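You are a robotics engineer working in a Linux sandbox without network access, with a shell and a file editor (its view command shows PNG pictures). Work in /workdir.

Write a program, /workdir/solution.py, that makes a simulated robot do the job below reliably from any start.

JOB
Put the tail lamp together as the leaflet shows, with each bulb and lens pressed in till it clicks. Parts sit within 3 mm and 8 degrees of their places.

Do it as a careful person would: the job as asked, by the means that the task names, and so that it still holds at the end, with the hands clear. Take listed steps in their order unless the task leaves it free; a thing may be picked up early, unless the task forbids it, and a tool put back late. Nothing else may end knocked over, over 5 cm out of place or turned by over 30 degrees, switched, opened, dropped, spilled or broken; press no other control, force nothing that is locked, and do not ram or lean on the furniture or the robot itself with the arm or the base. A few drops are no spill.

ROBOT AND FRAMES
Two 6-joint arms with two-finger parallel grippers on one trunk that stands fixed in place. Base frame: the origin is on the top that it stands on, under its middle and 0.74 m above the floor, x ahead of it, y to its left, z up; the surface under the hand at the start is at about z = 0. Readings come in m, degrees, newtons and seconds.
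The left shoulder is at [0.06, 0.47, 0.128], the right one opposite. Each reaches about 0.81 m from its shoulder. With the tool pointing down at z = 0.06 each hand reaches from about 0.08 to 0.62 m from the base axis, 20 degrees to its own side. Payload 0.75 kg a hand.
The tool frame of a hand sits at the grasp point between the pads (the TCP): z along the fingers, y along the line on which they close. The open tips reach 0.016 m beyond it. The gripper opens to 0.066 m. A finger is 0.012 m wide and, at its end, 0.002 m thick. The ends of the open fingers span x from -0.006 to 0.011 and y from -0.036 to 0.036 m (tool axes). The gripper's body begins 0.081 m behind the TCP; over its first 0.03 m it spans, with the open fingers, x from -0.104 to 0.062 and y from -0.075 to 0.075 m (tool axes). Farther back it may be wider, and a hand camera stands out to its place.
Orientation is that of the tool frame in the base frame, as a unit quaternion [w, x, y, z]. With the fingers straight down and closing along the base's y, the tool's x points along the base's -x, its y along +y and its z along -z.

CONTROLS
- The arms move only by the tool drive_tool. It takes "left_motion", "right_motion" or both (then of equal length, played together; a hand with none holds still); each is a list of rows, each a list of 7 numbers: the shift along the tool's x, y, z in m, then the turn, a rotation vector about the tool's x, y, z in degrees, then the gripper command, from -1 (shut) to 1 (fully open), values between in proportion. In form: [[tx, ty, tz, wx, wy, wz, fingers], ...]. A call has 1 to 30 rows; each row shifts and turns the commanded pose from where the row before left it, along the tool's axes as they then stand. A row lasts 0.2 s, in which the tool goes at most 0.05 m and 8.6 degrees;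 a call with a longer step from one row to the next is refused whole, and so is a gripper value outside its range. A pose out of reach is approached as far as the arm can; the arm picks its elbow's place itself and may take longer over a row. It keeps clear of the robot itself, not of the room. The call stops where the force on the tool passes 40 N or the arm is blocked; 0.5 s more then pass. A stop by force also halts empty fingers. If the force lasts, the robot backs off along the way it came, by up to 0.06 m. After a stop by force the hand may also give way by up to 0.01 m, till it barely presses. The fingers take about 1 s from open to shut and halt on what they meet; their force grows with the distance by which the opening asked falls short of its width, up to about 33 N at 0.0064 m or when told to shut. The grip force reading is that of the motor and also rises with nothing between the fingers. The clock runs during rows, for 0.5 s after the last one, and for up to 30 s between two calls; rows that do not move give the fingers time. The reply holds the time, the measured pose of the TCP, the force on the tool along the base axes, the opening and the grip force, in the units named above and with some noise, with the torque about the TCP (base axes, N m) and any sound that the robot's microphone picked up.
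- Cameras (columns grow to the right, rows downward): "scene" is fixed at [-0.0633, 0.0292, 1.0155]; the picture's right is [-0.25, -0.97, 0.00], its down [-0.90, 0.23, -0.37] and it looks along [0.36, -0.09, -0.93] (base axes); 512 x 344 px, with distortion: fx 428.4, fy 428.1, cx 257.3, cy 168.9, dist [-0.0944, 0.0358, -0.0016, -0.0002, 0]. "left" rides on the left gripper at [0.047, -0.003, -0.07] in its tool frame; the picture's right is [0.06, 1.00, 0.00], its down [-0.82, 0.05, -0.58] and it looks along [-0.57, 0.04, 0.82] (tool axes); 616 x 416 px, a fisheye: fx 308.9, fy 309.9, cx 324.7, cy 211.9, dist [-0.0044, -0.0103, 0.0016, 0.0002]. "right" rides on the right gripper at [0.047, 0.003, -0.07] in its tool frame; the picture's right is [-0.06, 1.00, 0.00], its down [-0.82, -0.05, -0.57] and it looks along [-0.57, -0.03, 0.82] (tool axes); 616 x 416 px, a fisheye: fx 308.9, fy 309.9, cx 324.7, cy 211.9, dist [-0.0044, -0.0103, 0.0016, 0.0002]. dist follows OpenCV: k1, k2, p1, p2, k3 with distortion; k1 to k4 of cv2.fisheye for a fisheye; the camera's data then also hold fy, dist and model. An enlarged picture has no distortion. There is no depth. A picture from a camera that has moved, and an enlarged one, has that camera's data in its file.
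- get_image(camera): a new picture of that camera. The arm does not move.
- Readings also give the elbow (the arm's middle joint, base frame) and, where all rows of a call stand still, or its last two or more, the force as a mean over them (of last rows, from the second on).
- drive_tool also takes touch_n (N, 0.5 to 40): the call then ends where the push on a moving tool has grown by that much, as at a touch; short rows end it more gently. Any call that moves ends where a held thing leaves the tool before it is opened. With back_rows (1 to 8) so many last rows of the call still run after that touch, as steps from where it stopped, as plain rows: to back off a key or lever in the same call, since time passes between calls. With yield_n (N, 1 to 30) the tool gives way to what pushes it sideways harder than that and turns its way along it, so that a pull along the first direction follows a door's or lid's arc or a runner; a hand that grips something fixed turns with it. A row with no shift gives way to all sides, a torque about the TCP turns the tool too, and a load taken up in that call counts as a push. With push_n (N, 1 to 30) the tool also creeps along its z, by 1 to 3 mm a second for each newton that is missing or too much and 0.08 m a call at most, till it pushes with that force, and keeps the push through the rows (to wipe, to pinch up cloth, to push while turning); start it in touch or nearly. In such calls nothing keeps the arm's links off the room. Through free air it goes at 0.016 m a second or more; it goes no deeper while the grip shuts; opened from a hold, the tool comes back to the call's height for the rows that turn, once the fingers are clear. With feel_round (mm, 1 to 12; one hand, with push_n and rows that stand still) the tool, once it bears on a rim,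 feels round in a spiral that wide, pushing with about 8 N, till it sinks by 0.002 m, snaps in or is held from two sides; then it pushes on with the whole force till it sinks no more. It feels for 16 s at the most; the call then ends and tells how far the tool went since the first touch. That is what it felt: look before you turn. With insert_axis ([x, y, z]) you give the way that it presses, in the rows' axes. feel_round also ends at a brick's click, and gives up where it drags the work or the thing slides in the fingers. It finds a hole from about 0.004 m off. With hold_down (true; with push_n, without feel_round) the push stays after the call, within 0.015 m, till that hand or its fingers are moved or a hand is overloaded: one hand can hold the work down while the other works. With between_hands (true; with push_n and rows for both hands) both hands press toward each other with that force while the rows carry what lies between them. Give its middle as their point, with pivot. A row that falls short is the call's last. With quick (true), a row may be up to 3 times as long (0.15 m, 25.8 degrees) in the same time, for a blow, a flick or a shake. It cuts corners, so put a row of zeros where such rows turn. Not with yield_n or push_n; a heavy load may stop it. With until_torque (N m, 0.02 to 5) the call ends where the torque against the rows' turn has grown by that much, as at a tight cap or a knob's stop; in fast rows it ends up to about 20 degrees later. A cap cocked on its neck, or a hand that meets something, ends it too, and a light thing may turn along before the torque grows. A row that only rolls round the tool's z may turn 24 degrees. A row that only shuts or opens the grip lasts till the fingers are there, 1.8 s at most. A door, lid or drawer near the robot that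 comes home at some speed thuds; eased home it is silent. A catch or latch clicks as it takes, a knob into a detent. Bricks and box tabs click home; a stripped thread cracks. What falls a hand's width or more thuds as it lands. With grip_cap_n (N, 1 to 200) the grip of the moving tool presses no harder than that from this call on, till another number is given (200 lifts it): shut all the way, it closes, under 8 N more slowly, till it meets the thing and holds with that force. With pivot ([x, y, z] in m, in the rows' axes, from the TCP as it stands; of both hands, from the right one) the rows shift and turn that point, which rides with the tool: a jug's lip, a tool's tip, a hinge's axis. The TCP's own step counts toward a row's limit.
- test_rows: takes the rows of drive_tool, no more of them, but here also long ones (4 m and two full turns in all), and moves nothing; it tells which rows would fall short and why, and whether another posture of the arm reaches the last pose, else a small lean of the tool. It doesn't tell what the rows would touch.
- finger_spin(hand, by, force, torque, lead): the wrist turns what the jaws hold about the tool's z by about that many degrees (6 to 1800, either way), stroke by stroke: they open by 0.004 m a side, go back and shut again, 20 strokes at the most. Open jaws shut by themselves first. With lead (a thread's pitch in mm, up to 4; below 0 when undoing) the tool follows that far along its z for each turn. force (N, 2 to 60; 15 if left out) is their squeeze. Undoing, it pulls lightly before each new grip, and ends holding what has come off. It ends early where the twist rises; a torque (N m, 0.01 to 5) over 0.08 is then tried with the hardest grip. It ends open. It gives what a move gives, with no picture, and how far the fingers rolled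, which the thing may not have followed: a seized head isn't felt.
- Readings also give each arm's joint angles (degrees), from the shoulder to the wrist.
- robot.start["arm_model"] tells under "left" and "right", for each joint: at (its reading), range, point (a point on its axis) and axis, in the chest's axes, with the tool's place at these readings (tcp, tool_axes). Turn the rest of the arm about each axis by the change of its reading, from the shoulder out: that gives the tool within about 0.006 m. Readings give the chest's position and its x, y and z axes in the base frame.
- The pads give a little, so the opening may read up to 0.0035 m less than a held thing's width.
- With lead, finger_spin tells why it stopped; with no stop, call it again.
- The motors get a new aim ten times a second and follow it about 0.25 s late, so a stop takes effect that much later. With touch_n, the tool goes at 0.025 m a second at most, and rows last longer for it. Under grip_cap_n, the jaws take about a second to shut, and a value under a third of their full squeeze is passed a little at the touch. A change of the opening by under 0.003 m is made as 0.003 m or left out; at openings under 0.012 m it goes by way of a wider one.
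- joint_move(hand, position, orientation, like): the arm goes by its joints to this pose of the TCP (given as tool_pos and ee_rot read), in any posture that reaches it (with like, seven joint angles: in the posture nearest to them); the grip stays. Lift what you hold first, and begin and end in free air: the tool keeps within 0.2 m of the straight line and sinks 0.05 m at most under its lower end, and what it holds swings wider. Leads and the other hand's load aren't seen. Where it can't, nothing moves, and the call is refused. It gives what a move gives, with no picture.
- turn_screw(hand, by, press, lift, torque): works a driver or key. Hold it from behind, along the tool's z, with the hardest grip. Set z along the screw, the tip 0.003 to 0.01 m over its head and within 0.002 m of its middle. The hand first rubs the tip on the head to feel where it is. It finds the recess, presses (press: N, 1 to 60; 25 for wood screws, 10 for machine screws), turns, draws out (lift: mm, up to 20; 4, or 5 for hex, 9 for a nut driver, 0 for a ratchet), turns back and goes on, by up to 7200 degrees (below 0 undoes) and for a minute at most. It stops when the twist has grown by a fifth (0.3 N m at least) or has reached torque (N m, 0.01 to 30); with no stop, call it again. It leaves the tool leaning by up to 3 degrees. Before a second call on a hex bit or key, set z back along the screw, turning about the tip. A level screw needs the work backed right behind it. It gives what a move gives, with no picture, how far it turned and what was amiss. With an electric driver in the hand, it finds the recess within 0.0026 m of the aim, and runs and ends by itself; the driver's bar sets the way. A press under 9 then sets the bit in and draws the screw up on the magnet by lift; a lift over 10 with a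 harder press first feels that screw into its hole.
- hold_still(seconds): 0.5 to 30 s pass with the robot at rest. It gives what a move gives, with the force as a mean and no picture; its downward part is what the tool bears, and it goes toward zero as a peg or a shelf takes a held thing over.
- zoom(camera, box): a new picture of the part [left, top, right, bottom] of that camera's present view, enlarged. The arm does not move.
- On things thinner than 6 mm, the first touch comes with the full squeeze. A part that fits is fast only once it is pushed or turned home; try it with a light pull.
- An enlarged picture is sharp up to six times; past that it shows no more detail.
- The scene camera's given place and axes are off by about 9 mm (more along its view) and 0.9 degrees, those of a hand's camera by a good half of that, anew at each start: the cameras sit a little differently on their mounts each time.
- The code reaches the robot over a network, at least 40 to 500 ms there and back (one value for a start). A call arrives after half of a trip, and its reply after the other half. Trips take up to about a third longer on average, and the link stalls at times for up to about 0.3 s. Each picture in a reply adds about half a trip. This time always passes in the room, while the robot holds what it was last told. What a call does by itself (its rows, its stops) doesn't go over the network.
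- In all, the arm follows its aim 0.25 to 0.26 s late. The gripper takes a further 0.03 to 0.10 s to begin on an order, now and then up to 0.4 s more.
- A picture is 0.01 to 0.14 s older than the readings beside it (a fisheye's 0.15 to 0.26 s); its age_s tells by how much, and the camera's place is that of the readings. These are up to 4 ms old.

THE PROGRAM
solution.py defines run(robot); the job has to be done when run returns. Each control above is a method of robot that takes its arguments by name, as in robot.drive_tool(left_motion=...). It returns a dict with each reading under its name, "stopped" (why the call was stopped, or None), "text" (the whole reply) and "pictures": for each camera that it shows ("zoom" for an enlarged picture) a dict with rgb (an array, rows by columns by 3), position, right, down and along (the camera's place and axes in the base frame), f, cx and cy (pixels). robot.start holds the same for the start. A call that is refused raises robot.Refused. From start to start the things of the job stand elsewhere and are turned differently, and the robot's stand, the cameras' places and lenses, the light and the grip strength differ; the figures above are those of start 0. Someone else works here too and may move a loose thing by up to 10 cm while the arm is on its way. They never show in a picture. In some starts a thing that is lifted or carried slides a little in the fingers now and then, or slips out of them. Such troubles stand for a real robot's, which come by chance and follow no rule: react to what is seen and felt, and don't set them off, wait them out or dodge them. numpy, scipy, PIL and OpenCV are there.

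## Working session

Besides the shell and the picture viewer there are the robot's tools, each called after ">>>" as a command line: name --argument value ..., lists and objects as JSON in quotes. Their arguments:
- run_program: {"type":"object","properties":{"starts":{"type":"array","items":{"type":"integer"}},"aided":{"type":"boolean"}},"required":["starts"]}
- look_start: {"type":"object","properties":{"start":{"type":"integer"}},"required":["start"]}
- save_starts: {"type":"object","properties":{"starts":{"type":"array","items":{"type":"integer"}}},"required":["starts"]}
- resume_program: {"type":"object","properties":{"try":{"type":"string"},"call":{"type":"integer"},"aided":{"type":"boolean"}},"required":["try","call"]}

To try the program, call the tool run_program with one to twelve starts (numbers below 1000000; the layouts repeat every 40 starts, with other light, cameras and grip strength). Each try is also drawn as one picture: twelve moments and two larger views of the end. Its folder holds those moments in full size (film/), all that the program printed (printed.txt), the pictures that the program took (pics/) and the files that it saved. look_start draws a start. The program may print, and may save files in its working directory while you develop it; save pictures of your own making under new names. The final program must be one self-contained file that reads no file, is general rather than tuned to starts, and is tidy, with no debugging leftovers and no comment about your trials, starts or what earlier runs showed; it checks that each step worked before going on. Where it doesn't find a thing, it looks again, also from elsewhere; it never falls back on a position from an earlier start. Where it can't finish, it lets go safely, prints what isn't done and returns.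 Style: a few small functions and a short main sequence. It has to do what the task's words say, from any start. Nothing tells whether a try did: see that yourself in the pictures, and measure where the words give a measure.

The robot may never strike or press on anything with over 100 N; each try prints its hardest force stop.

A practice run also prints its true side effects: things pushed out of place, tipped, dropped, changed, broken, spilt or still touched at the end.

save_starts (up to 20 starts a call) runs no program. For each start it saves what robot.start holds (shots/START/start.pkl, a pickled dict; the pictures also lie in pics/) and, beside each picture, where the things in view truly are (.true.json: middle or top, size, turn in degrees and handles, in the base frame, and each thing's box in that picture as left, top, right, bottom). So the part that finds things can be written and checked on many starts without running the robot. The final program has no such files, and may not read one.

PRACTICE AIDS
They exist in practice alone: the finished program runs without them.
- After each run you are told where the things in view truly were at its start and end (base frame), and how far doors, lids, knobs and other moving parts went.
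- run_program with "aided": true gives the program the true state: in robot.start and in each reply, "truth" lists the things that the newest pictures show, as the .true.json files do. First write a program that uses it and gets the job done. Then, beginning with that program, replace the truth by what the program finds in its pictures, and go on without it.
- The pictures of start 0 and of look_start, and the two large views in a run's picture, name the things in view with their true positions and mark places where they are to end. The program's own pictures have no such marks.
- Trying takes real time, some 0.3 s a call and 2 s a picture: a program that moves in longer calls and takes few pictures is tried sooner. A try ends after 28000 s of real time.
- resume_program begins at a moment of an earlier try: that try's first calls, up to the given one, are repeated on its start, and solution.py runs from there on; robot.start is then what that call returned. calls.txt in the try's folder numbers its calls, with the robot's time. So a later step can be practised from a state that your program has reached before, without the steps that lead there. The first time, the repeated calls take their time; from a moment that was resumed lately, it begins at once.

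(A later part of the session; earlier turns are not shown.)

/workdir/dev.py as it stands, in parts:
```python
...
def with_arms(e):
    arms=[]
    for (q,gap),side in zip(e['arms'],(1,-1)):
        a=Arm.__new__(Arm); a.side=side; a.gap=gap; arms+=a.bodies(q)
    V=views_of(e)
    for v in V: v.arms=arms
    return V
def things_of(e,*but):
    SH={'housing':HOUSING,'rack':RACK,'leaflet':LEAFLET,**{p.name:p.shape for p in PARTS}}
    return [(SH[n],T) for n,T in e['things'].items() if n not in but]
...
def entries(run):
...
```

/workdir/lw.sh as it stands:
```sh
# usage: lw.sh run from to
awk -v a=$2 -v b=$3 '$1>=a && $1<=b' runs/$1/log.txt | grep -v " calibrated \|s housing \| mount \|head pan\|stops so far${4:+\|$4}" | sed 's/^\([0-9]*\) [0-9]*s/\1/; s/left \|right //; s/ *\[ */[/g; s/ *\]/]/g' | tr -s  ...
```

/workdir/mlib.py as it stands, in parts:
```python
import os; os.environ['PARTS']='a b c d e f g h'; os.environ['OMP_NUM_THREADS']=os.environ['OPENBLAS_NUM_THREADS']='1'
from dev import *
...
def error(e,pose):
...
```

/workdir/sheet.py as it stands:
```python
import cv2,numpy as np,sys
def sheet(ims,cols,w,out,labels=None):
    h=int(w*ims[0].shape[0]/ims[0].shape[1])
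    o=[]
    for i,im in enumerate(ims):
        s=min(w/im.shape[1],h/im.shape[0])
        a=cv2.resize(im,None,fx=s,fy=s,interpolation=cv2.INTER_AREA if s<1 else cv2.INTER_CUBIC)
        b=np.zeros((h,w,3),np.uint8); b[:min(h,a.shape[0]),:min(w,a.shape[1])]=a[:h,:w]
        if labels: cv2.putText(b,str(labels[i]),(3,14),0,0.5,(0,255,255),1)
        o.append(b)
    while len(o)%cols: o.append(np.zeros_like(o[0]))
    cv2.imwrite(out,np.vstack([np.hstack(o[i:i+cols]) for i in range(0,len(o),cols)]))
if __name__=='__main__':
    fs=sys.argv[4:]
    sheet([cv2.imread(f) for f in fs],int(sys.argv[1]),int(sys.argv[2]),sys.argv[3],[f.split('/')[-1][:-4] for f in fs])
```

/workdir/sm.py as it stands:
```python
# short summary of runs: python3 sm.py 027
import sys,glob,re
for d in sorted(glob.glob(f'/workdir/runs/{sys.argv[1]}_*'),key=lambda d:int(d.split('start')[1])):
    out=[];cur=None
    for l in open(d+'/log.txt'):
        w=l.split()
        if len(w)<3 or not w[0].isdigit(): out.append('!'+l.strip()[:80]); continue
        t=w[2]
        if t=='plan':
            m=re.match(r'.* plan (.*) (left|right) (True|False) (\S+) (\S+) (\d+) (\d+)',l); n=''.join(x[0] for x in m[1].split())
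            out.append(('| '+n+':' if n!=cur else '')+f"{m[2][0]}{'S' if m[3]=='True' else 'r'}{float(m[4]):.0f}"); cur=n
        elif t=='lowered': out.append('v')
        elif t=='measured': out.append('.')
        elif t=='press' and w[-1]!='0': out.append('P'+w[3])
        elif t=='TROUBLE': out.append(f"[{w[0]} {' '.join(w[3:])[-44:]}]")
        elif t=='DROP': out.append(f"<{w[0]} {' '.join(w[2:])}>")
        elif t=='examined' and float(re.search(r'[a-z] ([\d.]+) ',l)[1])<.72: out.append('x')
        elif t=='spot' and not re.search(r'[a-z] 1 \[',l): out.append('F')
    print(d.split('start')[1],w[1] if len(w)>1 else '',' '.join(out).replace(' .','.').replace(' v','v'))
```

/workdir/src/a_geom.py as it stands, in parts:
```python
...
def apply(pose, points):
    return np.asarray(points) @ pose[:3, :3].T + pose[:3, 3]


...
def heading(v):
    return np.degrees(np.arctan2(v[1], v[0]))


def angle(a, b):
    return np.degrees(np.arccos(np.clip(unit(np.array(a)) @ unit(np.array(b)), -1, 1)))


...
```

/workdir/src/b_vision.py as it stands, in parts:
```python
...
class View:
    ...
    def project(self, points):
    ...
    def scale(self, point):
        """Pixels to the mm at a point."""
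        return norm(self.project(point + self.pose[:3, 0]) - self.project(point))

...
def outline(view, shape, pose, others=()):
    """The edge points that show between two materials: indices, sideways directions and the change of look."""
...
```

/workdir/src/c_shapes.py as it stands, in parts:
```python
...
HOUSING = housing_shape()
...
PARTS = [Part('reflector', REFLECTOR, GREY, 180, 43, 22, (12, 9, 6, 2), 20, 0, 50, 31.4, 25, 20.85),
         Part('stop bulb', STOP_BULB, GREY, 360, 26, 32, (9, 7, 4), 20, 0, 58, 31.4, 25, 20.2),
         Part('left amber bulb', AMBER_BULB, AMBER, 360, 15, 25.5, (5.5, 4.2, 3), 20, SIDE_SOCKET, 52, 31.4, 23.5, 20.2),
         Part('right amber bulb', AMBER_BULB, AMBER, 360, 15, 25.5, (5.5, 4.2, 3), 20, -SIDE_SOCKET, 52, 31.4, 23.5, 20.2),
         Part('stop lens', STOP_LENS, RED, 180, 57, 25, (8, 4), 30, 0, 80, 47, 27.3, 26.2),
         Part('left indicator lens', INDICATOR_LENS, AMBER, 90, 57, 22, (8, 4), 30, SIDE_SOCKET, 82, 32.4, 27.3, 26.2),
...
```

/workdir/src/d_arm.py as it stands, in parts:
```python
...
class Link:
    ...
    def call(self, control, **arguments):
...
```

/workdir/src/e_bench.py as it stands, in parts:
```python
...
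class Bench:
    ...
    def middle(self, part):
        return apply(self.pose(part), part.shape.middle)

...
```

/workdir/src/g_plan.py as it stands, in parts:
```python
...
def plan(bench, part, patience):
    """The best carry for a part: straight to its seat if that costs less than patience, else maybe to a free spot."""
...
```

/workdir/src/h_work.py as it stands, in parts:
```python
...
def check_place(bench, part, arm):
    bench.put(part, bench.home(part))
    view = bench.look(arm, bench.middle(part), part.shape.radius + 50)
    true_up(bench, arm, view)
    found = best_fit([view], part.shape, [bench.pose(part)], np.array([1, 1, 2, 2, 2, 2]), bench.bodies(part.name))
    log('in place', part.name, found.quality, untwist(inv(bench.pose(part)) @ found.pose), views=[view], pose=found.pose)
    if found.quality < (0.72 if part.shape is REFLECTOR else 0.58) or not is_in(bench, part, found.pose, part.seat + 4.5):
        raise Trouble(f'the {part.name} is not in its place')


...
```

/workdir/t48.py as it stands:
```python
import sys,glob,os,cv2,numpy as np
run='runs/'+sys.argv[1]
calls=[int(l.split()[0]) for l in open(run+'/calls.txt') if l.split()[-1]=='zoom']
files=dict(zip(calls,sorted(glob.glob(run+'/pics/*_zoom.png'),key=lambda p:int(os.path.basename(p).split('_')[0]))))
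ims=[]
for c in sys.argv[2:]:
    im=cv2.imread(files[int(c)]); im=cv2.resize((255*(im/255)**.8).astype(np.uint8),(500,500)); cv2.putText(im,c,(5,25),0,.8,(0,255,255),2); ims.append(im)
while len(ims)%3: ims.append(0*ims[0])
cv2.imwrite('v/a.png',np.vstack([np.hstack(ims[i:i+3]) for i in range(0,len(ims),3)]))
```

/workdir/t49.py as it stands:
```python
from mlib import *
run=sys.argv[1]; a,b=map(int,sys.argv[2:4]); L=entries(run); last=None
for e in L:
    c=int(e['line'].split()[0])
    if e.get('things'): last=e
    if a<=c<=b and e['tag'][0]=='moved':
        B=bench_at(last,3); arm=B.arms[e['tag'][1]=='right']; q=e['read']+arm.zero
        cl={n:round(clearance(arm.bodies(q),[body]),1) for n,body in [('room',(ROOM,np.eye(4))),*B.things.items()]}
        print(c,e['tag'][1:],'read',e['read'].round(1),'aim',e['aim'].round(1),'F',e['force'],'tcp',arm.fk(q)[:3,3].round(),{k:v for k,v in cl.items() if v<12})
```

```bash
cd /workdir && python3 sm.py 033; sh lw.sh 033_start26 375 440
```

```text
7 2217s x x x x F F x F | r:lS2....v. | sb:rr32 rS17....v. P20 | lab:lr32 lS24..... [398 ft amber bulb sits too far askew in the hand] rS20......v..v.....v.....v.....v....v. [567 amber bulb the left amber bulb did not go in] lr36 lS27....v. P16 x x | rab:lr45 lS18....v. P16 | sl:rS0...v. P24 | lil:rr24 [846  the left indicator lens is not where it was] rr11 rS1.......v. P24 | ril:rS2...v. P20
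8 1074s x x x x | r:lS4...v. | sb:lS20...v. P16 | lab:lS27 [205 bulb the left amber bulb is not where it was] lS35.....v. P16 | rab:lr37 rS20.....v. P20 | sl:rS5...v. P20 | lil:rr8 lS1...v. P24 | ril:rS0....v. P20
14 1938s | r:lS2.....v. | sb:lr25 lS19......v. P16 | lab:lS20......v.....v. [277 ft amber bulb sits too far askew in the hand] lS17....v..v..v..v.....v. [367 ft amber bulb sits too far askew in the hand] lS18....v....v....v. P20 | rab:lr30 x F F rr31 lS23...v. P16 | sl:rS1......v....v. P24 | lil:rS5......v. P24 | ril:rS1.......v.....v.....v. [825 the right indicator lens is not in its place] F rS0......v. P24
17 1468s | r:lr32 lS3....v. | sb:lr27 lS16....v...v. P16 | lab:lS19.......v. P16 | rab:lS25......v.....v.....v.. [405 ht amber bulb sits too far askew in the hand] lS30...v. P16 | sl:rS0...v. P24 | lil:rS3......v. P24 | ril:rS1.....v. P20
23 1150s | r:lS18....v. | sb:lr34 rS22....v. P20 | lab:lr34 lS25...v. P16 | rab:rS21...v. P16 | sl:rS0...v. P24 | lil:rS3...v. P24 | ril:rS0....v. P24
24 1321s | r:lS2...v. | sb:lS25...v. P16 | lab:lS18.....v. P16 | rab:lr27 rS24......v.....v. [326 ht amber bulb sits too far askew in the hand] rS25....v. P20 | sl:rS0......v. P24 | lil:lS4....v. P20 | ril:rr13 rS0......v. P24
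25 1352s | r:lS2....v. | sb:lr25 lS18...v..v..v..v. P16 | lab:lS17.....v. P20 | rab:lS18...v. P16 | sl:rr20 rS0.....v...v.....v.....v. P24 | lil:rS5......v.....v. P20 | ril:rS0...v. P24
26 1274s | r:lS2...v. | sb:lr46 lS29. [159 the stop bulb sits too far askew in the hand] lS32.....v. P16 | lab:lS27.....v. P16 | rab:rr31 lr28 lS16....v. P20 | sl:rS1. [401 d not see how the stop lens sits in the hand] [404 stop lens something is in the way] [410 ; the commanded pose is now the measured one] [414 ; the commanded pose is now the measured one] [419 ; the commanded pose is now the measured one] [426 ; the commanded pose is now the measured one] [433 ; the commanded pose is now the measured one] [438 ; the commanded pose is now the measured one] [443 ; the commanded pose is now the measured one] [449 ; the commanded pose is now the measured one] [455 ; the commanded pose is now the measured one] [461 ; the commanded pose is now the measured one]
27 531s | r:lS8...v. [119 b found no way to take hold of the stop bulb] [125 b found no way to take hold of the stop bulb] [131 b found no way to take hold of the stop bulb] [137 b found no way to take hold of the stop bulb] [143 b found no way to take hold of the stop bulb] [149 b found no way to take hold of the stop bulb] [155 b found no way to take hold of the stop bulb] [161 b found no way to take hold of the stop bulb] [167 b found no way to take hold of the stop bulb] [173 b found no way to take hold of the stop bulb] [179 b found no way to take hold of the stop bulb] [185 b found no way to take hold of the stop bulb]
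28 1251s | r:lS2...v. | sb:lS20...v. P20 | lab:lS19.....v.....v.... [244 ft amber bulb sits too far askew in the hand] lS25...v. P12 | rab:lr29 rS20...v. P16 | sl:rS0......v. P24 | lil:lS4 [437  the left indicator lens is not where it was] lS0........v. P24 | ril:rS1.....v. P24
30 1239s x x x | r:lS2...v. | sb:lr43 rS19...v. P20 | lab:lS22....v. P16 | rab:rr31 rS27...v. P20 | sl:rS0 [372 stop lens the stop lens is not where it was] rS0.....v. P24 | lil:rr18 rS1.....v. P24 | ril:rS15.......v. P24
31 2171s x x x F x F | r:lS4.....v. x x x x F | sb:lr25 lr25 x F rS19.....v. P16 | lab:lr49 lS22......v. P16 | rab:lr31 lr32 lS25...v. P16 | sl:rS0....v. P28 F | lil:rS25....v. P20 | ril:rS0......v. P20
376 press 4[0.9, 1.6, 6.7][-1.7 1.1 -0.] 0
377 press 8[2.5, 4.9, 10.5][-1.7 1.1 0.1] 0
378 press 12[0.2, -0.7, 12.2][-0.8 1.2 0.2] 0
379 press 16[1.6, -0.4, 15.9][-0.7 1.1 0.2] 0
380 told drive_tool['heard: snap']
380 press 20[0.9, 4.2, 19.5][-0.4 1.2 1.2] 1
386 spot stop lens 1[(0.81, 3)]
387 examined stop lens 0.93 0.1[314.5 -326.6 24.3][-0. -0. 1.] TRUE[315. -329. 23.] 79.0 0[0.0, 0.046]
387 plan stop lens True 0.72 57 10 10[214.4 31. 27.3]
390 pregrasp stop lens 0.9 0.9[0.7 1.1 -0.2 -0.5 0.2 0.2]
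395 gripped stop lens 56.1 33.4[1. 0.1 0.5 -0.1 0.2 -0.]
401 trued 0.49[-0.1 0.2 -0.5 0.1 0.6 0.]
401 trued 0.51[0.6 -0.2 0.6 -0. -0.2 -0.1]
401 measured stop lens 0.31[-1.1 -0.3 -4.8 -2.2 0.1 0.7][33.9 -9.1 78.8 -2.4 -1.4 -2.2] TRUE[250. 21. 84.] -93.0 3[0.058, 0.11]
401 TROUBLE stop lens could not see how the stop lens sits in the hand
404 TROUBLE stop lens something is in the way
410 TROUBLE stop lens stopped in row 6 (hand): the force on the tool passed its limit at 40 N (the readings are from after the stop); the commanded pose is now the measured one
414 TROUBLE stop lens stopped in row 8 (hand): the force on the tool passed its limit at 40 N (the readings are from after the stop); the commanded pose is now the measured one
419 TROUBLE stop lens stopped in row 5 (hand): the force on the tool passed its limit at 42 N (the readings are from after the stop); the commanded pose is now the measured one
426 TROUBLE stop lens stopped in row 5 (hand): the force on the tool passed its limit at 40 N (the readings are from after the stop); the commanded pose is now the measured one
433 TROUBLE stop lens stopped in row 6 (hand): the force on the tool passed its limit at 40 N (the readings are from after the stop); the commanded pose is now the measured one
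438 TROUBLE stop lens stopped in row 7 (hand): the force on the tool passed its limit at 40 N (the readings are from after the stop); the commanded pose is now the measured one
```

```bash
cd /workdir && python3 t48.py 033_start26 389 390 400 401 2>&1 | tail -3; sed -n 385,412p runs/033_start26/calls.txt; ls runs/033_start26 runs/033_start26/film
```

```text
    im=cv2.imread(files[int(c)]); im=cv2.resize((255*(im/255)**.8).astype(np.uint8),(500,500)); cv2.putText(im,c,(5,25),0,.8,(0,255,255),2); ims.append(im)
                  ~~~~~^^^^^^^^
KeyError: 389
385 1032.7 s drive_tool
386 1033.0 s zoom
387 1034.1 s zoom
388 1039.7 s drive_tool
389 1040.9 s drive_tool
390 1041.3 s zoom
391 1044.4 s drive_tool
392 1046.9 s drive_tool
393 1049.3 s drive_tool
394 1051.9 s drive_tool
395 1053.7 s drive_tool
396 1056.3 s drive_tool
397 1062.5 s drive_tool
398 1063.7 s joint_move
399 1068.4 s drive_tool
400 1068.8 s zoom
401 1069.4 s zoom
402 1078.2 s drive_tool
403 1083.1 s drive_tool
404 1085.8 s drive_tool
405 1088.0 s drive_tool
406 1090.3 s joint_move
407 1096.7 s drive_tool
408 1099.5 s drive_tool
409 1101.9 s drive_tool
410 1103.9 s drive_tool
411 1106.4 s drive_tool
412 1108.8 s joint_move
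runs/033_start26:
calls.txt
film
film.png
log.pkl
log.txt
pics
printed.txt
solution.py

runs/033_start26/film:
00_0s.png
01_47s.png
02_74s.png
03_125s.png
04_216s.png
05_310s.png
06_387s.png
07_553s.png
08_764s.png
09_1004s.png
10_1120s.png
11_1274s.png
```

```bash
cd /workdir && python3 t48.py 033_start26 390 400 401
```

```text
(no output)
```

View /workdir/v/a.png

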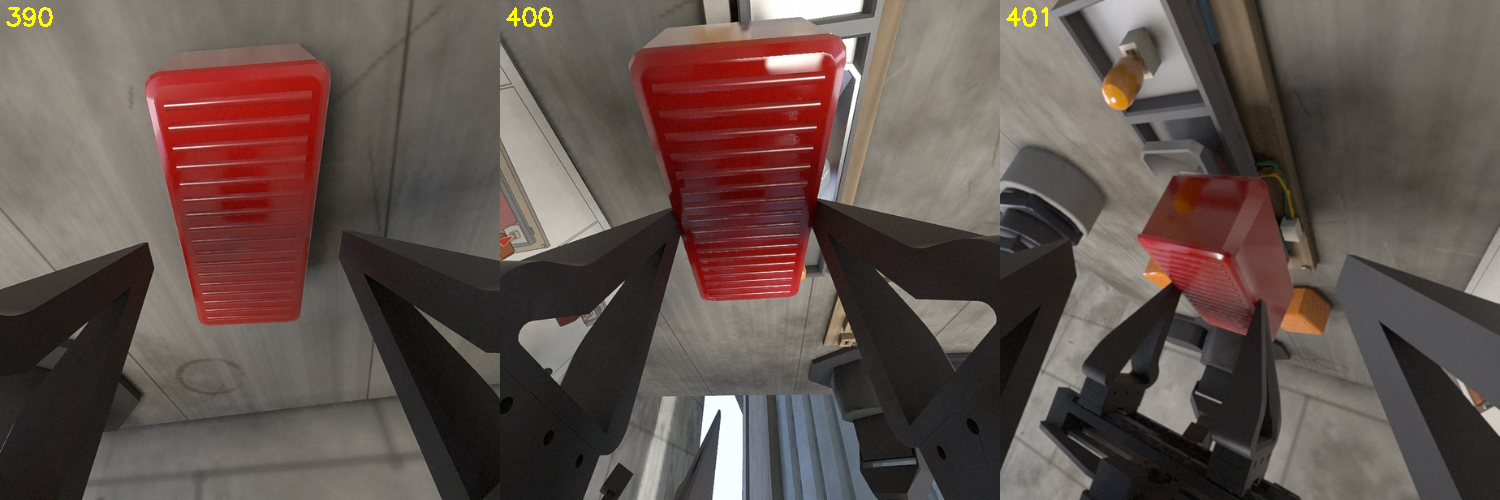

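```bash
cd /workdir && python3 t49.py 033_start26 388 412; cat runs/033_start26/printed.txt | tail -20; grep -n "told" runs/033_start26/log.txt | tail -20 | cut -c1-250
```

```text
388 ('right', 0) read [ 35.9   0.4 119.5 -10.4  67.7 145. ] aim [ 36.1  -0.1 118.8 -10.6  67.8 145. ] F [-2.8, -1.8, -0.7] tcp [ 315. -320.   84.] {}
391 ('right', 0) read [ 35.6   1.7 121.8 -10.6  64.4 144.9] aim [ 35.7   0.9 121.  -10.8  64.7 145.1] F [2.6, 1.4, -0.9] tcp [ 313. -323.   67.] {'stop lens': np.float64(4.8)}
392 ('right', 0) read [ 35.7   1.8 121.4 -10.8  64.6 145.2] aim [ 35.7   0.8 120.8 -10.9  64.8 145.2] F [4.4, 3.3, -0.7] tcp [ 315. -323.   68.] {'stop lens': np.float64(6.9)}
393 ('right', 0) read [ 35.    5.1 125.3 -11.3  57.6 145.8] aim [ 34.9   4.2 124.6 -11.5  57.7 145.6] F [0.5, 0.8, -2.8] tcp [ 312. -329.   33.] {'stop lens': np.float64(1.7)}
394 ('right', 0) read [ 35.    5.1 125.2 -11.4  57.4 145.7] aim [ 34.8   4.1 124.5 -11.6  57.7 145.4] F [-1.2, 1.1, -2.7] tcp [ 313. -328.   34.] {'stop lens': np.float64(2.9)}
396 ('right', 0) read [ 35.   -1.  121.1 -10.8  67.  144.1] aim [ 34.9  -1.6 120.2 -10.8  67.3 143.9] F [-3.4, -0.5, -0.9] tcp [ 313. -328.   85.] {}
397 ('right', 0) read [ 69.2  29.1  71.2  -1.4  70.2 -13.7] aim [ 72.6  28.   70.8   0.1  70.1 -13.6] F [7.3, -6.0, -1.5] tcp [249.  20. 115.] {}
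399 ('left', 0) read [ 34.7  20.4  88.4  43.   88.4 -82.6] aim [ 34.4  19.5  87.9  43.6  88.5 -82.6] F [-3.4, 1.1, -1.7] tcp [312. 130. 150.] {}
402 ('left', 0) read [  4.3 -15.3  90.1   1.5  90.3   2.7] aim [  4.3 -15.3  89.2   1.7  90.3   2.7] F [-2.1, 1.3, -2.2] tcp [378. 443. 318.] {}
403 ('right', 0) read [ 40.5 -12.7 133.9 -12.   52.2  55.9] aim [ 40.6 -13.1 133.2 -12.2  52.3  55.8] F [-0.6, -0.6, -0.5] tcp [ 285. -315.   84.] {}
404 ('right', 0) read [ 40.8  -8.7 136.9 -13.7  43.8  57.9] aim [ 40.6  -7.9 137.3 -13.6  43.2  57.9] F [-5.5, -3.3, 24.0] tcp [ 290. -311.   54.] {}
405 ('right', 0) read [ 40.8 -13.2 133.3 -12.1  52.   55.9] aim [ 40.8 -14.3 132.1 -12.3  52.8  55.8] F [2.6, 3.0, 0.7] tcp [ 288. -311.   89.] {'stop lens': np.float64(4.9)}
407 ('right', 0) read [  17.8   10.2  106.8    2.9   71.7 -142.3] aim [  17.7    9.5  106.1    2.9   71.8 -142.4] F [-2.0, -0.2, -2.3] tcp [ 388. -350.   83.] {}
408 ('right', 0) read [  17.7   12.7  109.2    3.1   66.5 -143.2] aim [  17.7   13.2  109.5    3.2   64.8 -143.2] F [-6.1, -2.2, 20.0] tcp [ 389. -350.   55.] {}
409 ('right', 0) read [  17.6   12.6  109.6    3.4   65.3 -143.2] aim [  17.7   14.   109.8    3.2   63.8 -143.2] F [-5.7, -2.3, 27.8] tcp [ 391. -349.   54.] {}
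411 ('right', 0) read [  17.6    8.4  105.7    3.    72.4 -142.2] aim [  17.5    8.4  105.5    3.1   72.6 -142.5] F [-0.2, -0.4, -1.0] tcp [ 393. -349.   99.] {}
Not done: stop lens, left indicator lens, right indicator lens (could not put the stop lens in).
234:450 1221s told drive_tool ['stops so far: 8, the hardest at 42 N']
235:451 1224s told joint_move ['stops so far: 8, the hardest at 42 N']
236:452 1227s told drive_tool ['stops so far: 8, the hardest at 42 N']
237:453 1230s told drive_tool ['stops so far: 8, the hardest at 42 N']
238:454 1233s told drive_tool ['stops so far: 8, the hardest at 42 N']
239:455 1234s told drive_tool ['stops so far: 9, the hardest at 42 N', 'stopped in row 6 (right hand): the force on the tool passed its limit at 40 N (the readings are from after the stop); the commanded pose is now the measured one']
241:456 1237s told drive_tool ['stops so far: 9, the hardest at 42 N']
242:457 1239s told joint_move ['stops so far: 9, the hardest at 42 N']
243:458 1245s told drive_tool ['stops so far: 9, the hardest at 42 N']
244:459 1247s told drive_tool ['stops so far: 9, the hardest at 42 N']
245:460 1250s told drive_tool ['stops so far: 9, the hardest at 42 N']
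246:461 1252s told drive_tool ['stops so far: 10, the hardest at 42 N', 'stopped in row 6 (right hand): the force on the tool passed its limit at 42 N (the readings are from after the stop); the commanded pose is now the measured one']
248:462 1254s told drive_tool ['stops so far: 10, the hardest at 42 N']
249:463 1257s told joint_move ['stops so far: 10, the hardest at 42 N']
250:464 1260s told drive_tool ['stops so far: 10, the hardest at 42 N']
251:465 1263s told drive_tool ['stops so far: 10, the hardest at 42 N']
252:466 1266s told drive_tool ['stops so far: 10, the hardest at 42 N']
253:467 1268s told drive_tool ['stops so far: 11, the hardest at 42 N', 'stopped in row 6 (right hand): the force on the tool passed its limit at 40 N (the readings are from after the stop); the commanded pose is now the measured one']
254:468 1269s told joint_move ['stops so far: 11, the hardest at 42 N']
255:469 1274s told drive_tool ['stops so far: 11, the hardest at 42 N']
```

```bash
cd /workdir && W=170 sh lw.sh 033_start14 225 400 "trued\|told\|spot"
```

```text
229 measured amber bulb 0.81[0.3 0.7 0.1 0.7 1.2 2.2][0.9 85.6 53.8 0.6 1. 3.2] TRUE[316. 115. 73.] 90.0 1[0.054, 0.092]
232 measured amber bulb 0.87[-0.5 0.3 0.3 0.1 0.2 4.9][-1.1 86.8 53. 0.3 0.5 4.9] TRUE[314. 116. 72.] 87.0 1[0.052, 0.091]
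238 measured amber bulb 0.84[-0.1 0.4 0.2 0.4 -0. 3.3][-1.1 87.9 35.8 0.3 -0.1 3.] TRUE[314. 117. 54.] 82.0 1[0.035, 0.074]
243 measured amber bulb 0.85[0.7 -0.4 0.3 -0.4 -0.6 -1.2][1. 87.5 36.2 -0.5 -0.5 -1.2] TRUE[316. 117. 55.] 79.0 2[0.036, 0.074]
249 measured amber bulb 0.84[-0.8 0.6 -0.3 0.7 0.8 3.5][-1.1 88.9 34.7 0.7 0.8 3.5] TRUE[314. 119. 53.] 80.0 1[0.034, 0.072]
254 measured amber bulb 0.83[0.2 0.2 0.1 0.6 -0.4 1.5][-0.1 88.3 34.6 0.8 -0.1 1.6] TRUE[315. 117. 53.] 76.0 2[0.034, 0.072]
255 lowered[0.5, -0.3, 6.8][-0.1 -3. 5.]
257 measured amber bulb 0.87[-1.9 -0.2 0.5 1.1 2.9 1.][-1.9 84.8 28.8 0.4 2.7 0.4] TRUE[315. 116. 47.] 82.0 6[0.028, 0.067]
261 measured amber bulb 0.89[-2.1 -0.4 0. -0.8 3.4 -1.8][-1.7 87.3 34.4 -0.7 3.7 -1.7] TRUE[316. 119. 53.] 82.0 7[0.033, 0.073]
266 measured amber bulb 0.84[0.6 0.3 0. 0.9 -0.2 0.3][0.3 89.2 35.6 1.2 -0.5 0.5] TRUE[317. 120. 54.] 85.0 10[0.034, 0.075]
269 measured amber bulb 0.85[1.2 -0. 0.4 0.5 -2.1 -37.3][1. 88.7 35. 0.8 -2.1 -37.2] TRUE[316. 120. 54.] 84.0 9[0.033, 0.074]
273 measured amber bulb 0.84[-3.6 0.8 -0.3 1.9 6.1 -0.2][-2.5 90.2 34. 2.2 5.9 -0.3] TRUE[316. 121. 53.] 122.0 8[0.032, 0.073]
274 lowered[-2.3, 0.1, 2.9][1.7 -4. 7.3]
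276 measured amber bulb 0.86[0.7 3. 0.6 6.2 -1.6 2.6][3.6 87.8 31.1 5.5 -3. 2.6] TRUE[319. 117. 50.] 125.0 11[0.029, 0.07]
277 TROUBLE amber bulb the left amber bulb sits too far askew in the hand
292 examined amber bulb 0.9 0[319.8 244.7 8.5][0.2 1. 0.] TRUE[319. 244. 8.] -11.0 90[-0.002, 0.017]
292 plan amber bulb left True 16.58 15 45 45[316.8 118. 23.5]
295 pregrasp amber bulb 0.88 0.83[-0.2 -1.3 -0.3 0.6 -0.2 0.1]
301 gripped amber bulb 13.8 19.3[-1.3 0.8 -0.7 -0.4 -0.2 0.]
307 measured amber bulb 0.85[0.4 1.1 -0.3 1.4 -0.6 4.8][-0.7 85. 53.9 1.7 -1. 5.5] TRUE[314. 113. 73.] 93.0 0[0.054, 0.092]
311 measured amber bulb 0.84[0. 0.2 0.1 0.9 0.5 6.5][1.1 87.3 51.7 0.9 0.4 6.8] TRUE[316. 116. 71.] 87.0 2[0.051, 0.09]
317 measured amber bulb 0.86[-0.3 0.4 0.2 0.5 0.4 -2.6][1. 87.9 51.7 0.7 0.5 -2.5] TRUE[316. 117. 70.] 81.0 2[0.051, 0.09]
320 measured amber bulb 0.84[-0.2 -0.1 1.2 -0.3 1.4 3.6][-0.3 88.4 35.9 -0.3 1.3 3.7] TRUE[315. 118. 54.] 83.0 3[0.035, 0.073]
321 lowered[3.1, 2.2, 9.5][-0.7 -1.2 5.1]
323 measured amber bulb 0.86[0.7 3.1 0.2 6.5 -2.2 0.3][0.3 90.1 29.1 6.2 -2.7 -0.3] TRUE[314. 117. 47.] 84.0 5[0.027, 0.067]
329 measured amber bulb 0.85[0.7 -0. 0.3 -0.2 -1.7 0.7][0.5 88.1 35.7 0. -1.7 1.1] TRUE[315. 117. 54.] 85.0 2[0.035, 0.073]
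330 lowered[-1.5, 2.8, 10.4][-0. 1.1 5.1]
332 measured amber bulb 0.9[0.2 0.6 -0.3 1.6 -0.7 -1.2][0.6 90. 29. 1.4 -1. -1.7] TRUE[315. 119. 47.] 84.0 2[0.028, 0.066]
337 measured amber bulb 0.88[0. -0.7 -0.2 -1.4 -0.2 0.4][1.3 87.5 35.2 -1.4 0. 0.6] TRUE[316. 117. 53.] 86.0 4[0.034, 0.073]
338 lowered[-6.8, 4.5, 8.5][0.4 0.2 4.9]
340 measured amber bulb 0.88[0.1 1. 0.1 2.3 -0.1 0.][0.5 89.5 28.6 2.1 -0.9 -0.5] TRUE[315. 118. 47.] 86.0 1[0.028, 0.066]
344 measured amber bulb 0.83[-0.2 -0.2 0.1 -0.4 0.2 1.5][-1.3 88.2 35.5 -0.5 0.1 1.7] TRUE[314. 118. 54.] 87.0 3[0.034, 0.073]
345 lowered[-5.3, 4.3, 9.7][-0.1 0.9 4.8]
347 measured amber bulb 0.89[1. 0.6 0.3 1.1 -1.9 -0.4][1. 89.6 28.7 0.7 -2. -0.6] TRUE[315. 119. 47.] 85.0 2[0.027, 0.066]
351 measured amber bulb 0.82[-1.3 -2. -0.6 -3.1 2. -1.5][-1.4 87.2 34.3 -3.2 2. -1.4] TRUE[314. 119. 52.] 86.0 3[0.033, 0.072]
354 measured amber bulb 0.9[0.4 1.3 0.7 1.8 -0.2 0.1][0.4 90.1 35.2 1.9 -0.3 0.3] TRUE[315. 119. 53.] 88.0 0[0.034, 0.072]
357 measured amber bulb 0.83[-0.9 -1.9 -0.3 -3.1 1.2 -0.9][-0.7 87.1 35.8 -3.1 1.3 -0.9] TRUE[315. 119. 54.] 88.0 2[0.034, 0.073]
363 measured amber bulb 0.87[0.9 1.3 0.3 2.2 -1.2 0.3][0.2 90.8 35. 2.2 -1. 0.2] TRUE[315. 120. 53.] 88.0 2[0.034, 0.073]
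364 lowered[-8.1, 4.6, 12.0][-0.7 -0.4 7.1]
366 measured amber bulb 0.85[0.9 2.9 0.9 6.6 -1.8 -0.2][0.1 90.8 31.5 5.8 -2.3 -0.8] TRUE[314. 119. 50.] 88.0 6[0.03, 0.069]
367 TROUBLE amber bulb the left amber bulb sits too far askew in the hand
382 examined amber bulb 0.89 0[317. 242.7 7.9][0.3 1. 0.] TRUE[315. 242. 7.] -9.0 90[-0.002, 0.017]
382 plan amber bulb left True 18.11 15 45 45[316.8 118. 23.5]
385 pregrasp amber bulb 0.88 0.83[0.5 -1.1 -0.2 -0.4 0.1 -0.4]
390 gripped amber bulb 13.8 19.3[-0.3 0.2 -0.1 -0.2 -0.1 -0.6]
396 measured amber bulb 0.84[0.7 0.6 -0.5 1.1 1.1 0.4][0.2 85. 53.4 0.2 0.7 0.6] TRUE[315. 114. 72.] 91.0 1[0.053, 0.091]
400 measured amber bulb 0.85[0.8 -1. 0.3 -1.1 -2.1 14.6][0.5 86.8 51.8 -0.9 -1.8 14.8] TRUE[315. 116. 71.] 91.0 0[0.052, 0.09]
```

```bash
cd /workdir && cat > t54.py <<'E'
# close-ups of the wedge and socket: run call...
import os; os.environ['PARTS']='a b c d e f g h'
from dev import *
run=sys.argv[1]; want=sys.argv[2:]; ims=[]
for e in entries(run):
    if e['line'].split()[0] in want and e.get('views') and e['tag'][0] in('measured','in place'):
        P=[p for p in PARTS if p.name==e['tag'][1]][0]; S=P.shape
        for v in with_arms(e):
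            p=apply(e['pose'],(0,0,8)); c=v.project(p); r=v.scale(p)*26; size=400; k=size/2/r
            M=np.array([[k,0,size/2-c[0]*k],[0,k,size/2-c[1]*k]])
            im=cv2.warpAffine((255*(v.rgb[...,::-1]/255)**.7).astype(np.uint8),M,(size,size),flags=cv2.INTER_CUBIC); raw=im.copy()
            for SS,T,o in ((S,e['pose'],things_of(e,e['tag'][1])),(HOUSING,e['things']['housing'],things_of(e,'housing'))):
                i,s,ch=outline(v,SS,T,v.arms+o)
                for q,kk in zip(v.project(apply(T,SS.points[i])),ch): cv2.circle(im,tuple(((M@np.r_[q,1])*8).round().astype(int)),8,(0,255,0) if kk.any() else (255,0,255),-1,cv2.LINE_AA,3)
            cv2.putText(raw,e['line'].split()[0]+' %.1f'%v.scale(p),(5,20),0,.6,(0,255,255),2); ims+=[raw,im]
while len(ims)%4: ims.append(0*ims[0])
cv2.imwrite('v/a.png',np.vstack([np.hstack(ims[i:i+4]) for i in range(0,len(ims),4)]))
E
python3 t54.py 033_start14 311 337 340
```

```text
(no output)
```

View /workdir/v/a.png

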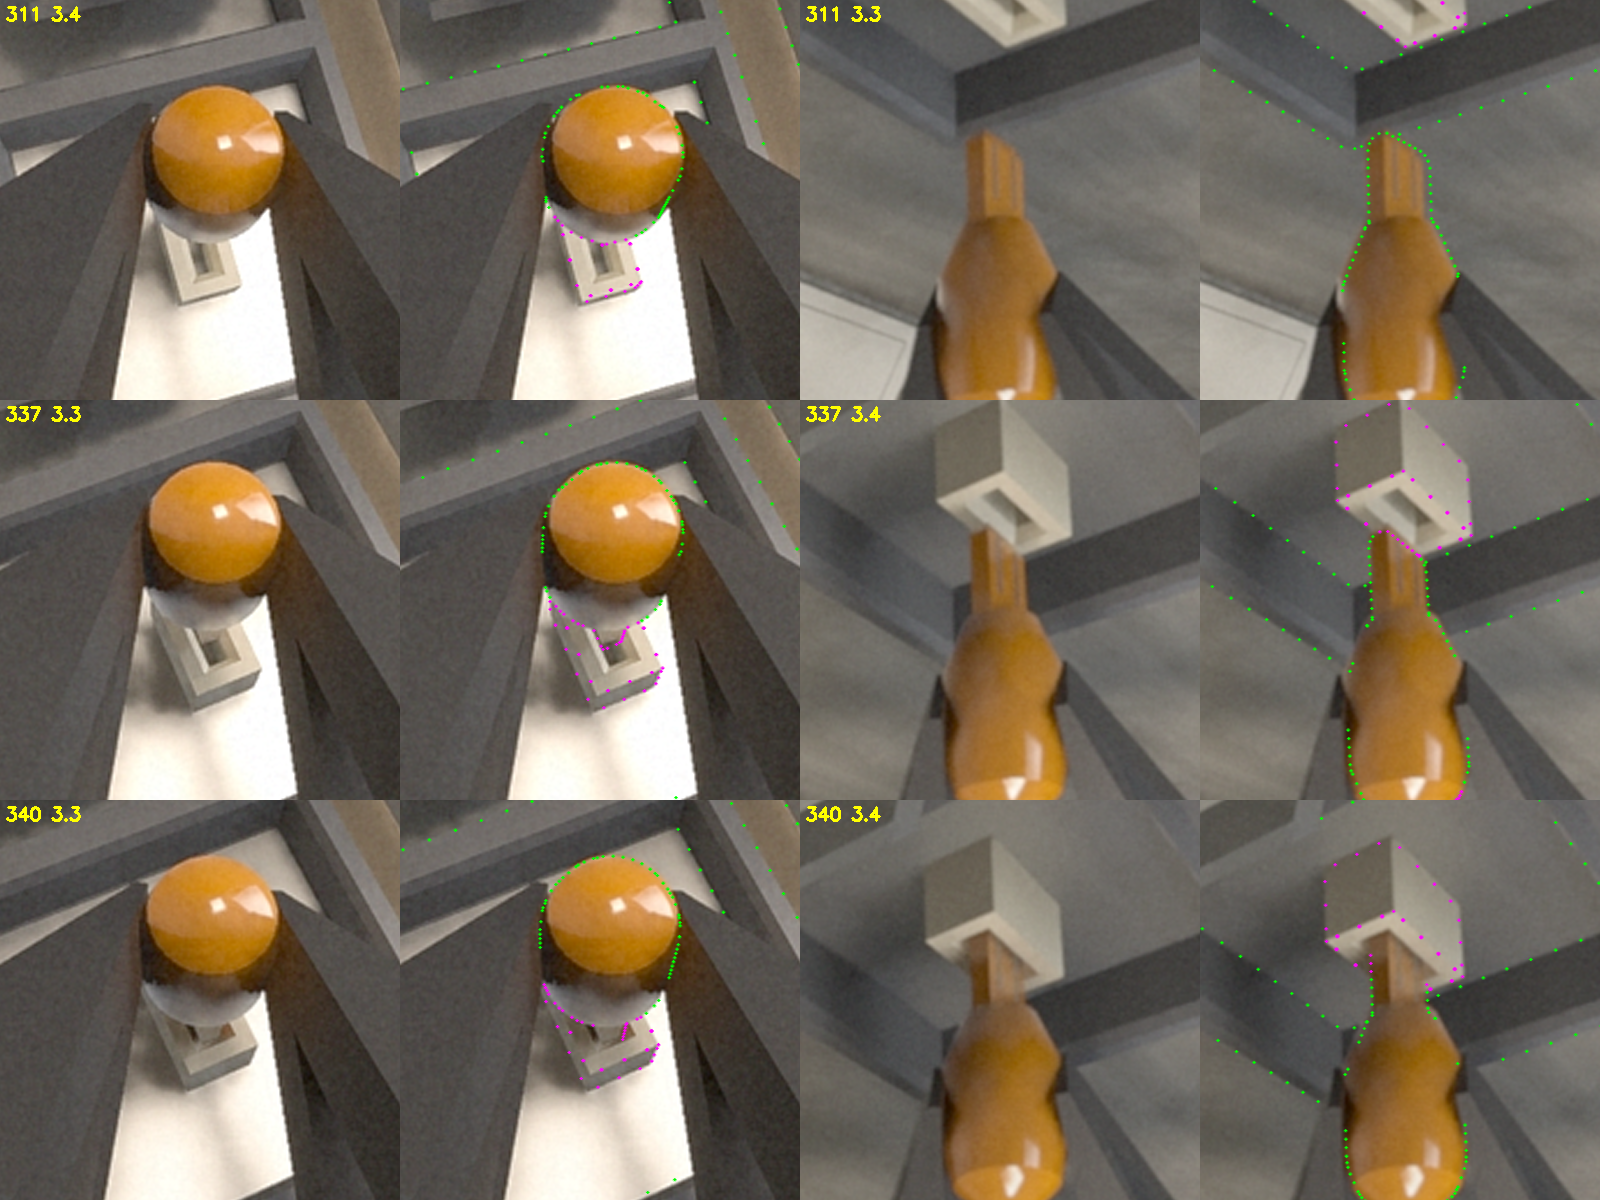

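```bash
cd /workdir && cat > t55.py <<'E'
from mlib import *
for run in sorted(glob.glob(f'runs/{sys.argv[1]}_*')):
    L=entries(run[5:]); last=None; n=0
    for k,e in enumerate(L):
        t=e['tag'][0]
        if t=='plan': plan=e; n=0
        if t=='measured': last=e; e['part']=[p for p in PARTS if p.name==e['tag'][1]][0]
        if t=='lowered' and sys.argv[2] in last['tag'][1]:
            n+=1; nxt=next(x for x in L[k:] if x['tag'][0]=='measured'); nxt['part']=part=last['part']; out=[]
            for m in (last,nxt):
                x=error(m,m['pose']); H=m['things']['housing']; est=apply(inv(H)@m['pose'],part.shape.middle)
                if x is None: out.append('?'); continue
                yaw=(heading((inv(H)@m['pose'])[:,1])-x[3])%180-90
                c=est-x[:3]-(0,part.y,part.shape.middle[2])
                out.append(f"c {c[0]:3.0f} {c[1]:3.0f} {c[2]:3.0f} yaw {yaw:3.0f} tilt {angle(m['pose'][:3,2],(0,0,1))-x[4]:2.0f}")
            print(run[14:].rjust(2),e['line'].split()[0],n,'lean',plan['tag'][7],out[0],'->',out[1],'dz %.1f'%e['tag'][2][2],'F',np.round(e['tag'][1]),'OK' if nxt['pose'][2,3]<part.release+3 else '')
E
python3 t55.py 033 "amber bulb"
```

```text
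14 255 1 lean 45 c   0  -1  34 yaw -14 tilt  2 -> c   0  -2  28 yaw  -8 tilt  6 dz 5.0 F [ 0. -0.  7.] 
14 274 2 lean 45 c   1   3  34 yaw  32 tilt  8 -> c   4  -1  31 yaw  35 tilt 11 dz 7.3 F [-2.  0.  3.] 
14 321 1 lean 45 c   0  -0  35 yaw  -7 tilt  3 -> c  -1  -1  28 yaw  -6 tilt  5 dz 5.1 F [ 3.  2. 10.] 
14 330 2 lean 45 c   0  -1  35 yaw  -5 tilt  2 -> c   0   1  28 yaw  -6 tilt  2 dz 5.1 F [-2.  3. 10.] 
14 338 3 lean 45 c   1  -1  34 yaw  -4 tilt  4 -> c   0  -0  28 yaw  -4 tilt  1 dz 4.9 F [-7.  4.  8.] 
14 345 4 lean 45 c  -1  -0  35 yaw  -3 tilt  3 -> c   0   1  28 yaw  -5 tilt  2 dz 4.8 F [-5.  4. 10.] 
14 364 5 lean 45 c   0   2  34 yaw  -2 tilt  2 -> c  -1   1  31 yaw  -2 tilt  6 dz 7.1 F [-8.  5. 12.] 
14 410 1 lean 45 c   1  -1  35 yaw -14 tilt  3 -> c   0  -0  29 yaw -14 tilt  1 dz 5.6 F [0. 2. 9.] 
14 430 2 lean 45 c   0  -0  36 yaw -14 tilt  3 -> c   0  -0  28 yaw  -7 tilt  1 dz 5.0 F [2. 2. 9.] 
14 447 3 lean 45 c   2  -0  36 yaw  -4 tilt  2 -> c   0  -0  22 yaw  -4 tilt  1 dz -1.5 F [-1. -1. -0.] OK
14 550 1 lean 45 c   0   0  35 yaw  -1 tilt  1 -> c   0   0  21 yaw  -3 tilt  1 dz -2.1 F [-2. -0.  0.] OK
17 291 1 lean 50 c   1  -1  36 yaw  -5 tilt  1 -> c   0  -0  23 yaw  -3 tilt  1 dz -0.9 F [ 1. -5. -1.] OK
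17 355 1 lean 55 c  -2   1  35 yaw  -4 tilt  4 -> c  -1   0  26 yaw  -4 tilt  2 dz 5.2 F [ 2. -1.  5.] 
17 378 2 lean 55 c  -1  -1  35 yaw  11 tilt  4 -> c   1  -1  31 yaw  12 tilt  6 dz 9.1 F [1. 3. 9.] 
17 398 3 lean 55 c   1  -1  33 yaw  -3 tilt  4 -> c   2   0  31 yaw  -3 tilt  5 dz 9.4 F [ 1.  2. 10.] 
17 448 1 lean 60 c   0   0  35 yaw  -2 tilt  1 -> c   0   0  21 yaw  -2 tilt  1 dz -1.5 F [ 5. -7.  2.] OK
23 266 1 lean 40 c   0  -1  36 yaw   2 tilt  1 -> c   0  -0  21 yaw   1 tilt  0 dz -1.6 F [-0. -3.  0.] OK
23 312 1 lean 65 c   0   0  35 yaw   0 tilt  1 -> c   0   0  21 yaw   1 tilt  0 dz -1.8 F [ 2.  2. -0.] OK
24 207 1 lean 50 c   0  -1  35 yaw  -3 tilt  1 -> c   0  -0  21 yaw  -2 tilt  0 dz -1.8 F [ 5. -3.  2.] OK
24 296 1 lean 55 c   0  -4  34 yaw  22 tilt 18 -> c   3   0  30 yaw  24 tilt 16 dz 6.9 F [-2. -1.  7.] 
24 323 2 lean 55 c  -1  -2  34 yaw  25 tilt 15 -> c   0  -1  31 yaw  66 tilt 20 dz 8.2 F [-6. -1.  7.] 
24 376 1 lean 60 c   0   0  35 yaw  -1 tilt  1 -> c   0   0  21 yaw  -1 tilt  1 dz -1.7 F [ 1. -1. -1.] OK
25 251 1 lean 60 c   0  -0  36 yaw   0 tilt  1 -> c   0  -0  21 yaw   0 tilt  1 dz -1.9 F [ 1.  0. -2.] OK
25 302 1 lean 40 c  -1  -1  36 yaw  -2 tilt  0 -> c   0   0  22 yaw  -1 tilt  1 dz -1.4 F [ 1. -2. -0.] OK
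26 268 1 lean 60 c   0  -0  35 yaw   4 tilt  1 -> c   0  -0  21 yaw   1 tilt  1 dz -2.0 F [ 2. -2. -3.] OK
26 363 1 lean 35 c   0   0  35 yaw   3 tilt  1 -> c   0   0  22 yaw   0 tilt  1 dz -1.9 F [-1. -0. -0.] OK
28 199 1 lean 40 c   1   1  35 yaw  -1 tilt  6 -> c   0  -2  29 yaw  -2 tilt  6 dz 5.8 F [-4.  6.  9.] 
28 226 2 lean 40 c   2  -0  36 yaw  18 tilt  8 -> c  -1  -3  29 yaw  16 tilt 14 dz 4.5 F [-2. -0.  2.] 
28 283 1 lean 35 c   0  -0  35 yaw   4 tilt  1 -> c   0  -0  22 yaw   1 tilt  0 dz -2.3 F [ 3. -3. -3.] OK
28 352 1 lean 50 c   0   0  36 yaw  -1 tilt  1 -> c   0   0  21 yaw   0 tilt  0 dz -1.7 F [2. 2. 3.] OK
30 277 1 lean 65 c   0  -0  35 yaw   2 tilt  0 -> c   0  -0  21 yaw   0 tilt  1 dz -1.8 F [ 2. -3. -1.] OK
30 347 1 lean 55 c   0   0  36 yaw  -1 tilt  0 -> c   0   0  21 yaw   0 tilt  1 dz -2.1 F [-0.  2. -3.] OK
31 507 1 lean 55 c   2  -1  37 yaw   3 tilt  3 -> c   0  -0  21 yaw   2 tilt  2 dz -0.8 F [ 0. -2.  2.] OK
31 598 1 lean 55 c   0   0  35 yaw   2 tilt  2 -> c   0   0  21 yaw   1 tilt  1 dz -1.6 F [ 1. -2.  1.] OK
 7 459 1 lean 50 c  -2  -0  36 yaw  14 tilt  0 -> c   0  -0  21 yaw   1 tilt  2 dz 1.9 F [-1. -3.  5.] 
 7 466 2 lean 50 c  -1   1  29 yaw  -2 tilt  4 -> c   0   1  21 yaw  -0 tilt  3 dz 1.9 F [-2. -2.  4.] 
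 7 494 3 lean 50 c  -1   1  28 yaw   4 tilt  3 -> c  -1  -0  28 yaw   6 tilt  5 dz 9.9 F [ -8. -12.   9.] 
 7 516 4 lean 50 c  -1   1  28 yaw   4 tilt  6 -> c  -1  -0  21 yaw  -2 tilt  3 dz 3.6 F [4. 2. 9.] 
 7 544 5 lean 50 c   1   4  31 yaw   1 tilt  3 -> c   2   4  31 yaw   1 tilt  3 dz 11.7 F [-2. -2.  6.] 
 7 564 6 lean 50 c   1  -2  31 yaw  -1 tilt 13 -> c   1  -1  31 yaw   1 tilt 16 dz 12.8 F [-5. -8. 11.] 
 7 631 1 lean 35 c   0   1  34 yaw   0 tilt  1 -> c   0  -0  21 yaw   0 tilt  1 dz -1.4 F [  8. -11.   3.] OK
 7 778 1 lean 50 c   1   0  34 yaw   1 tilt  1 -> c   0   0  22 yaw   0 tilt  2 dz -1.0 F [ 1. -3.  1.] OK
 8 242 1 lean 65 c  -1  -0  36 yaw   0 tilt  1 -> c   0  -0  21 yaw  -1 tilt  1 dz -2.1 F [-9.  4.  3.] OK
 8 318 1 lean 60 c   0   1  35 yaw   1 tilt  1 -> c   0   0  21 yaw   1 tilt  1 dz -2.0 F [-1. -1.  1.] OK
```

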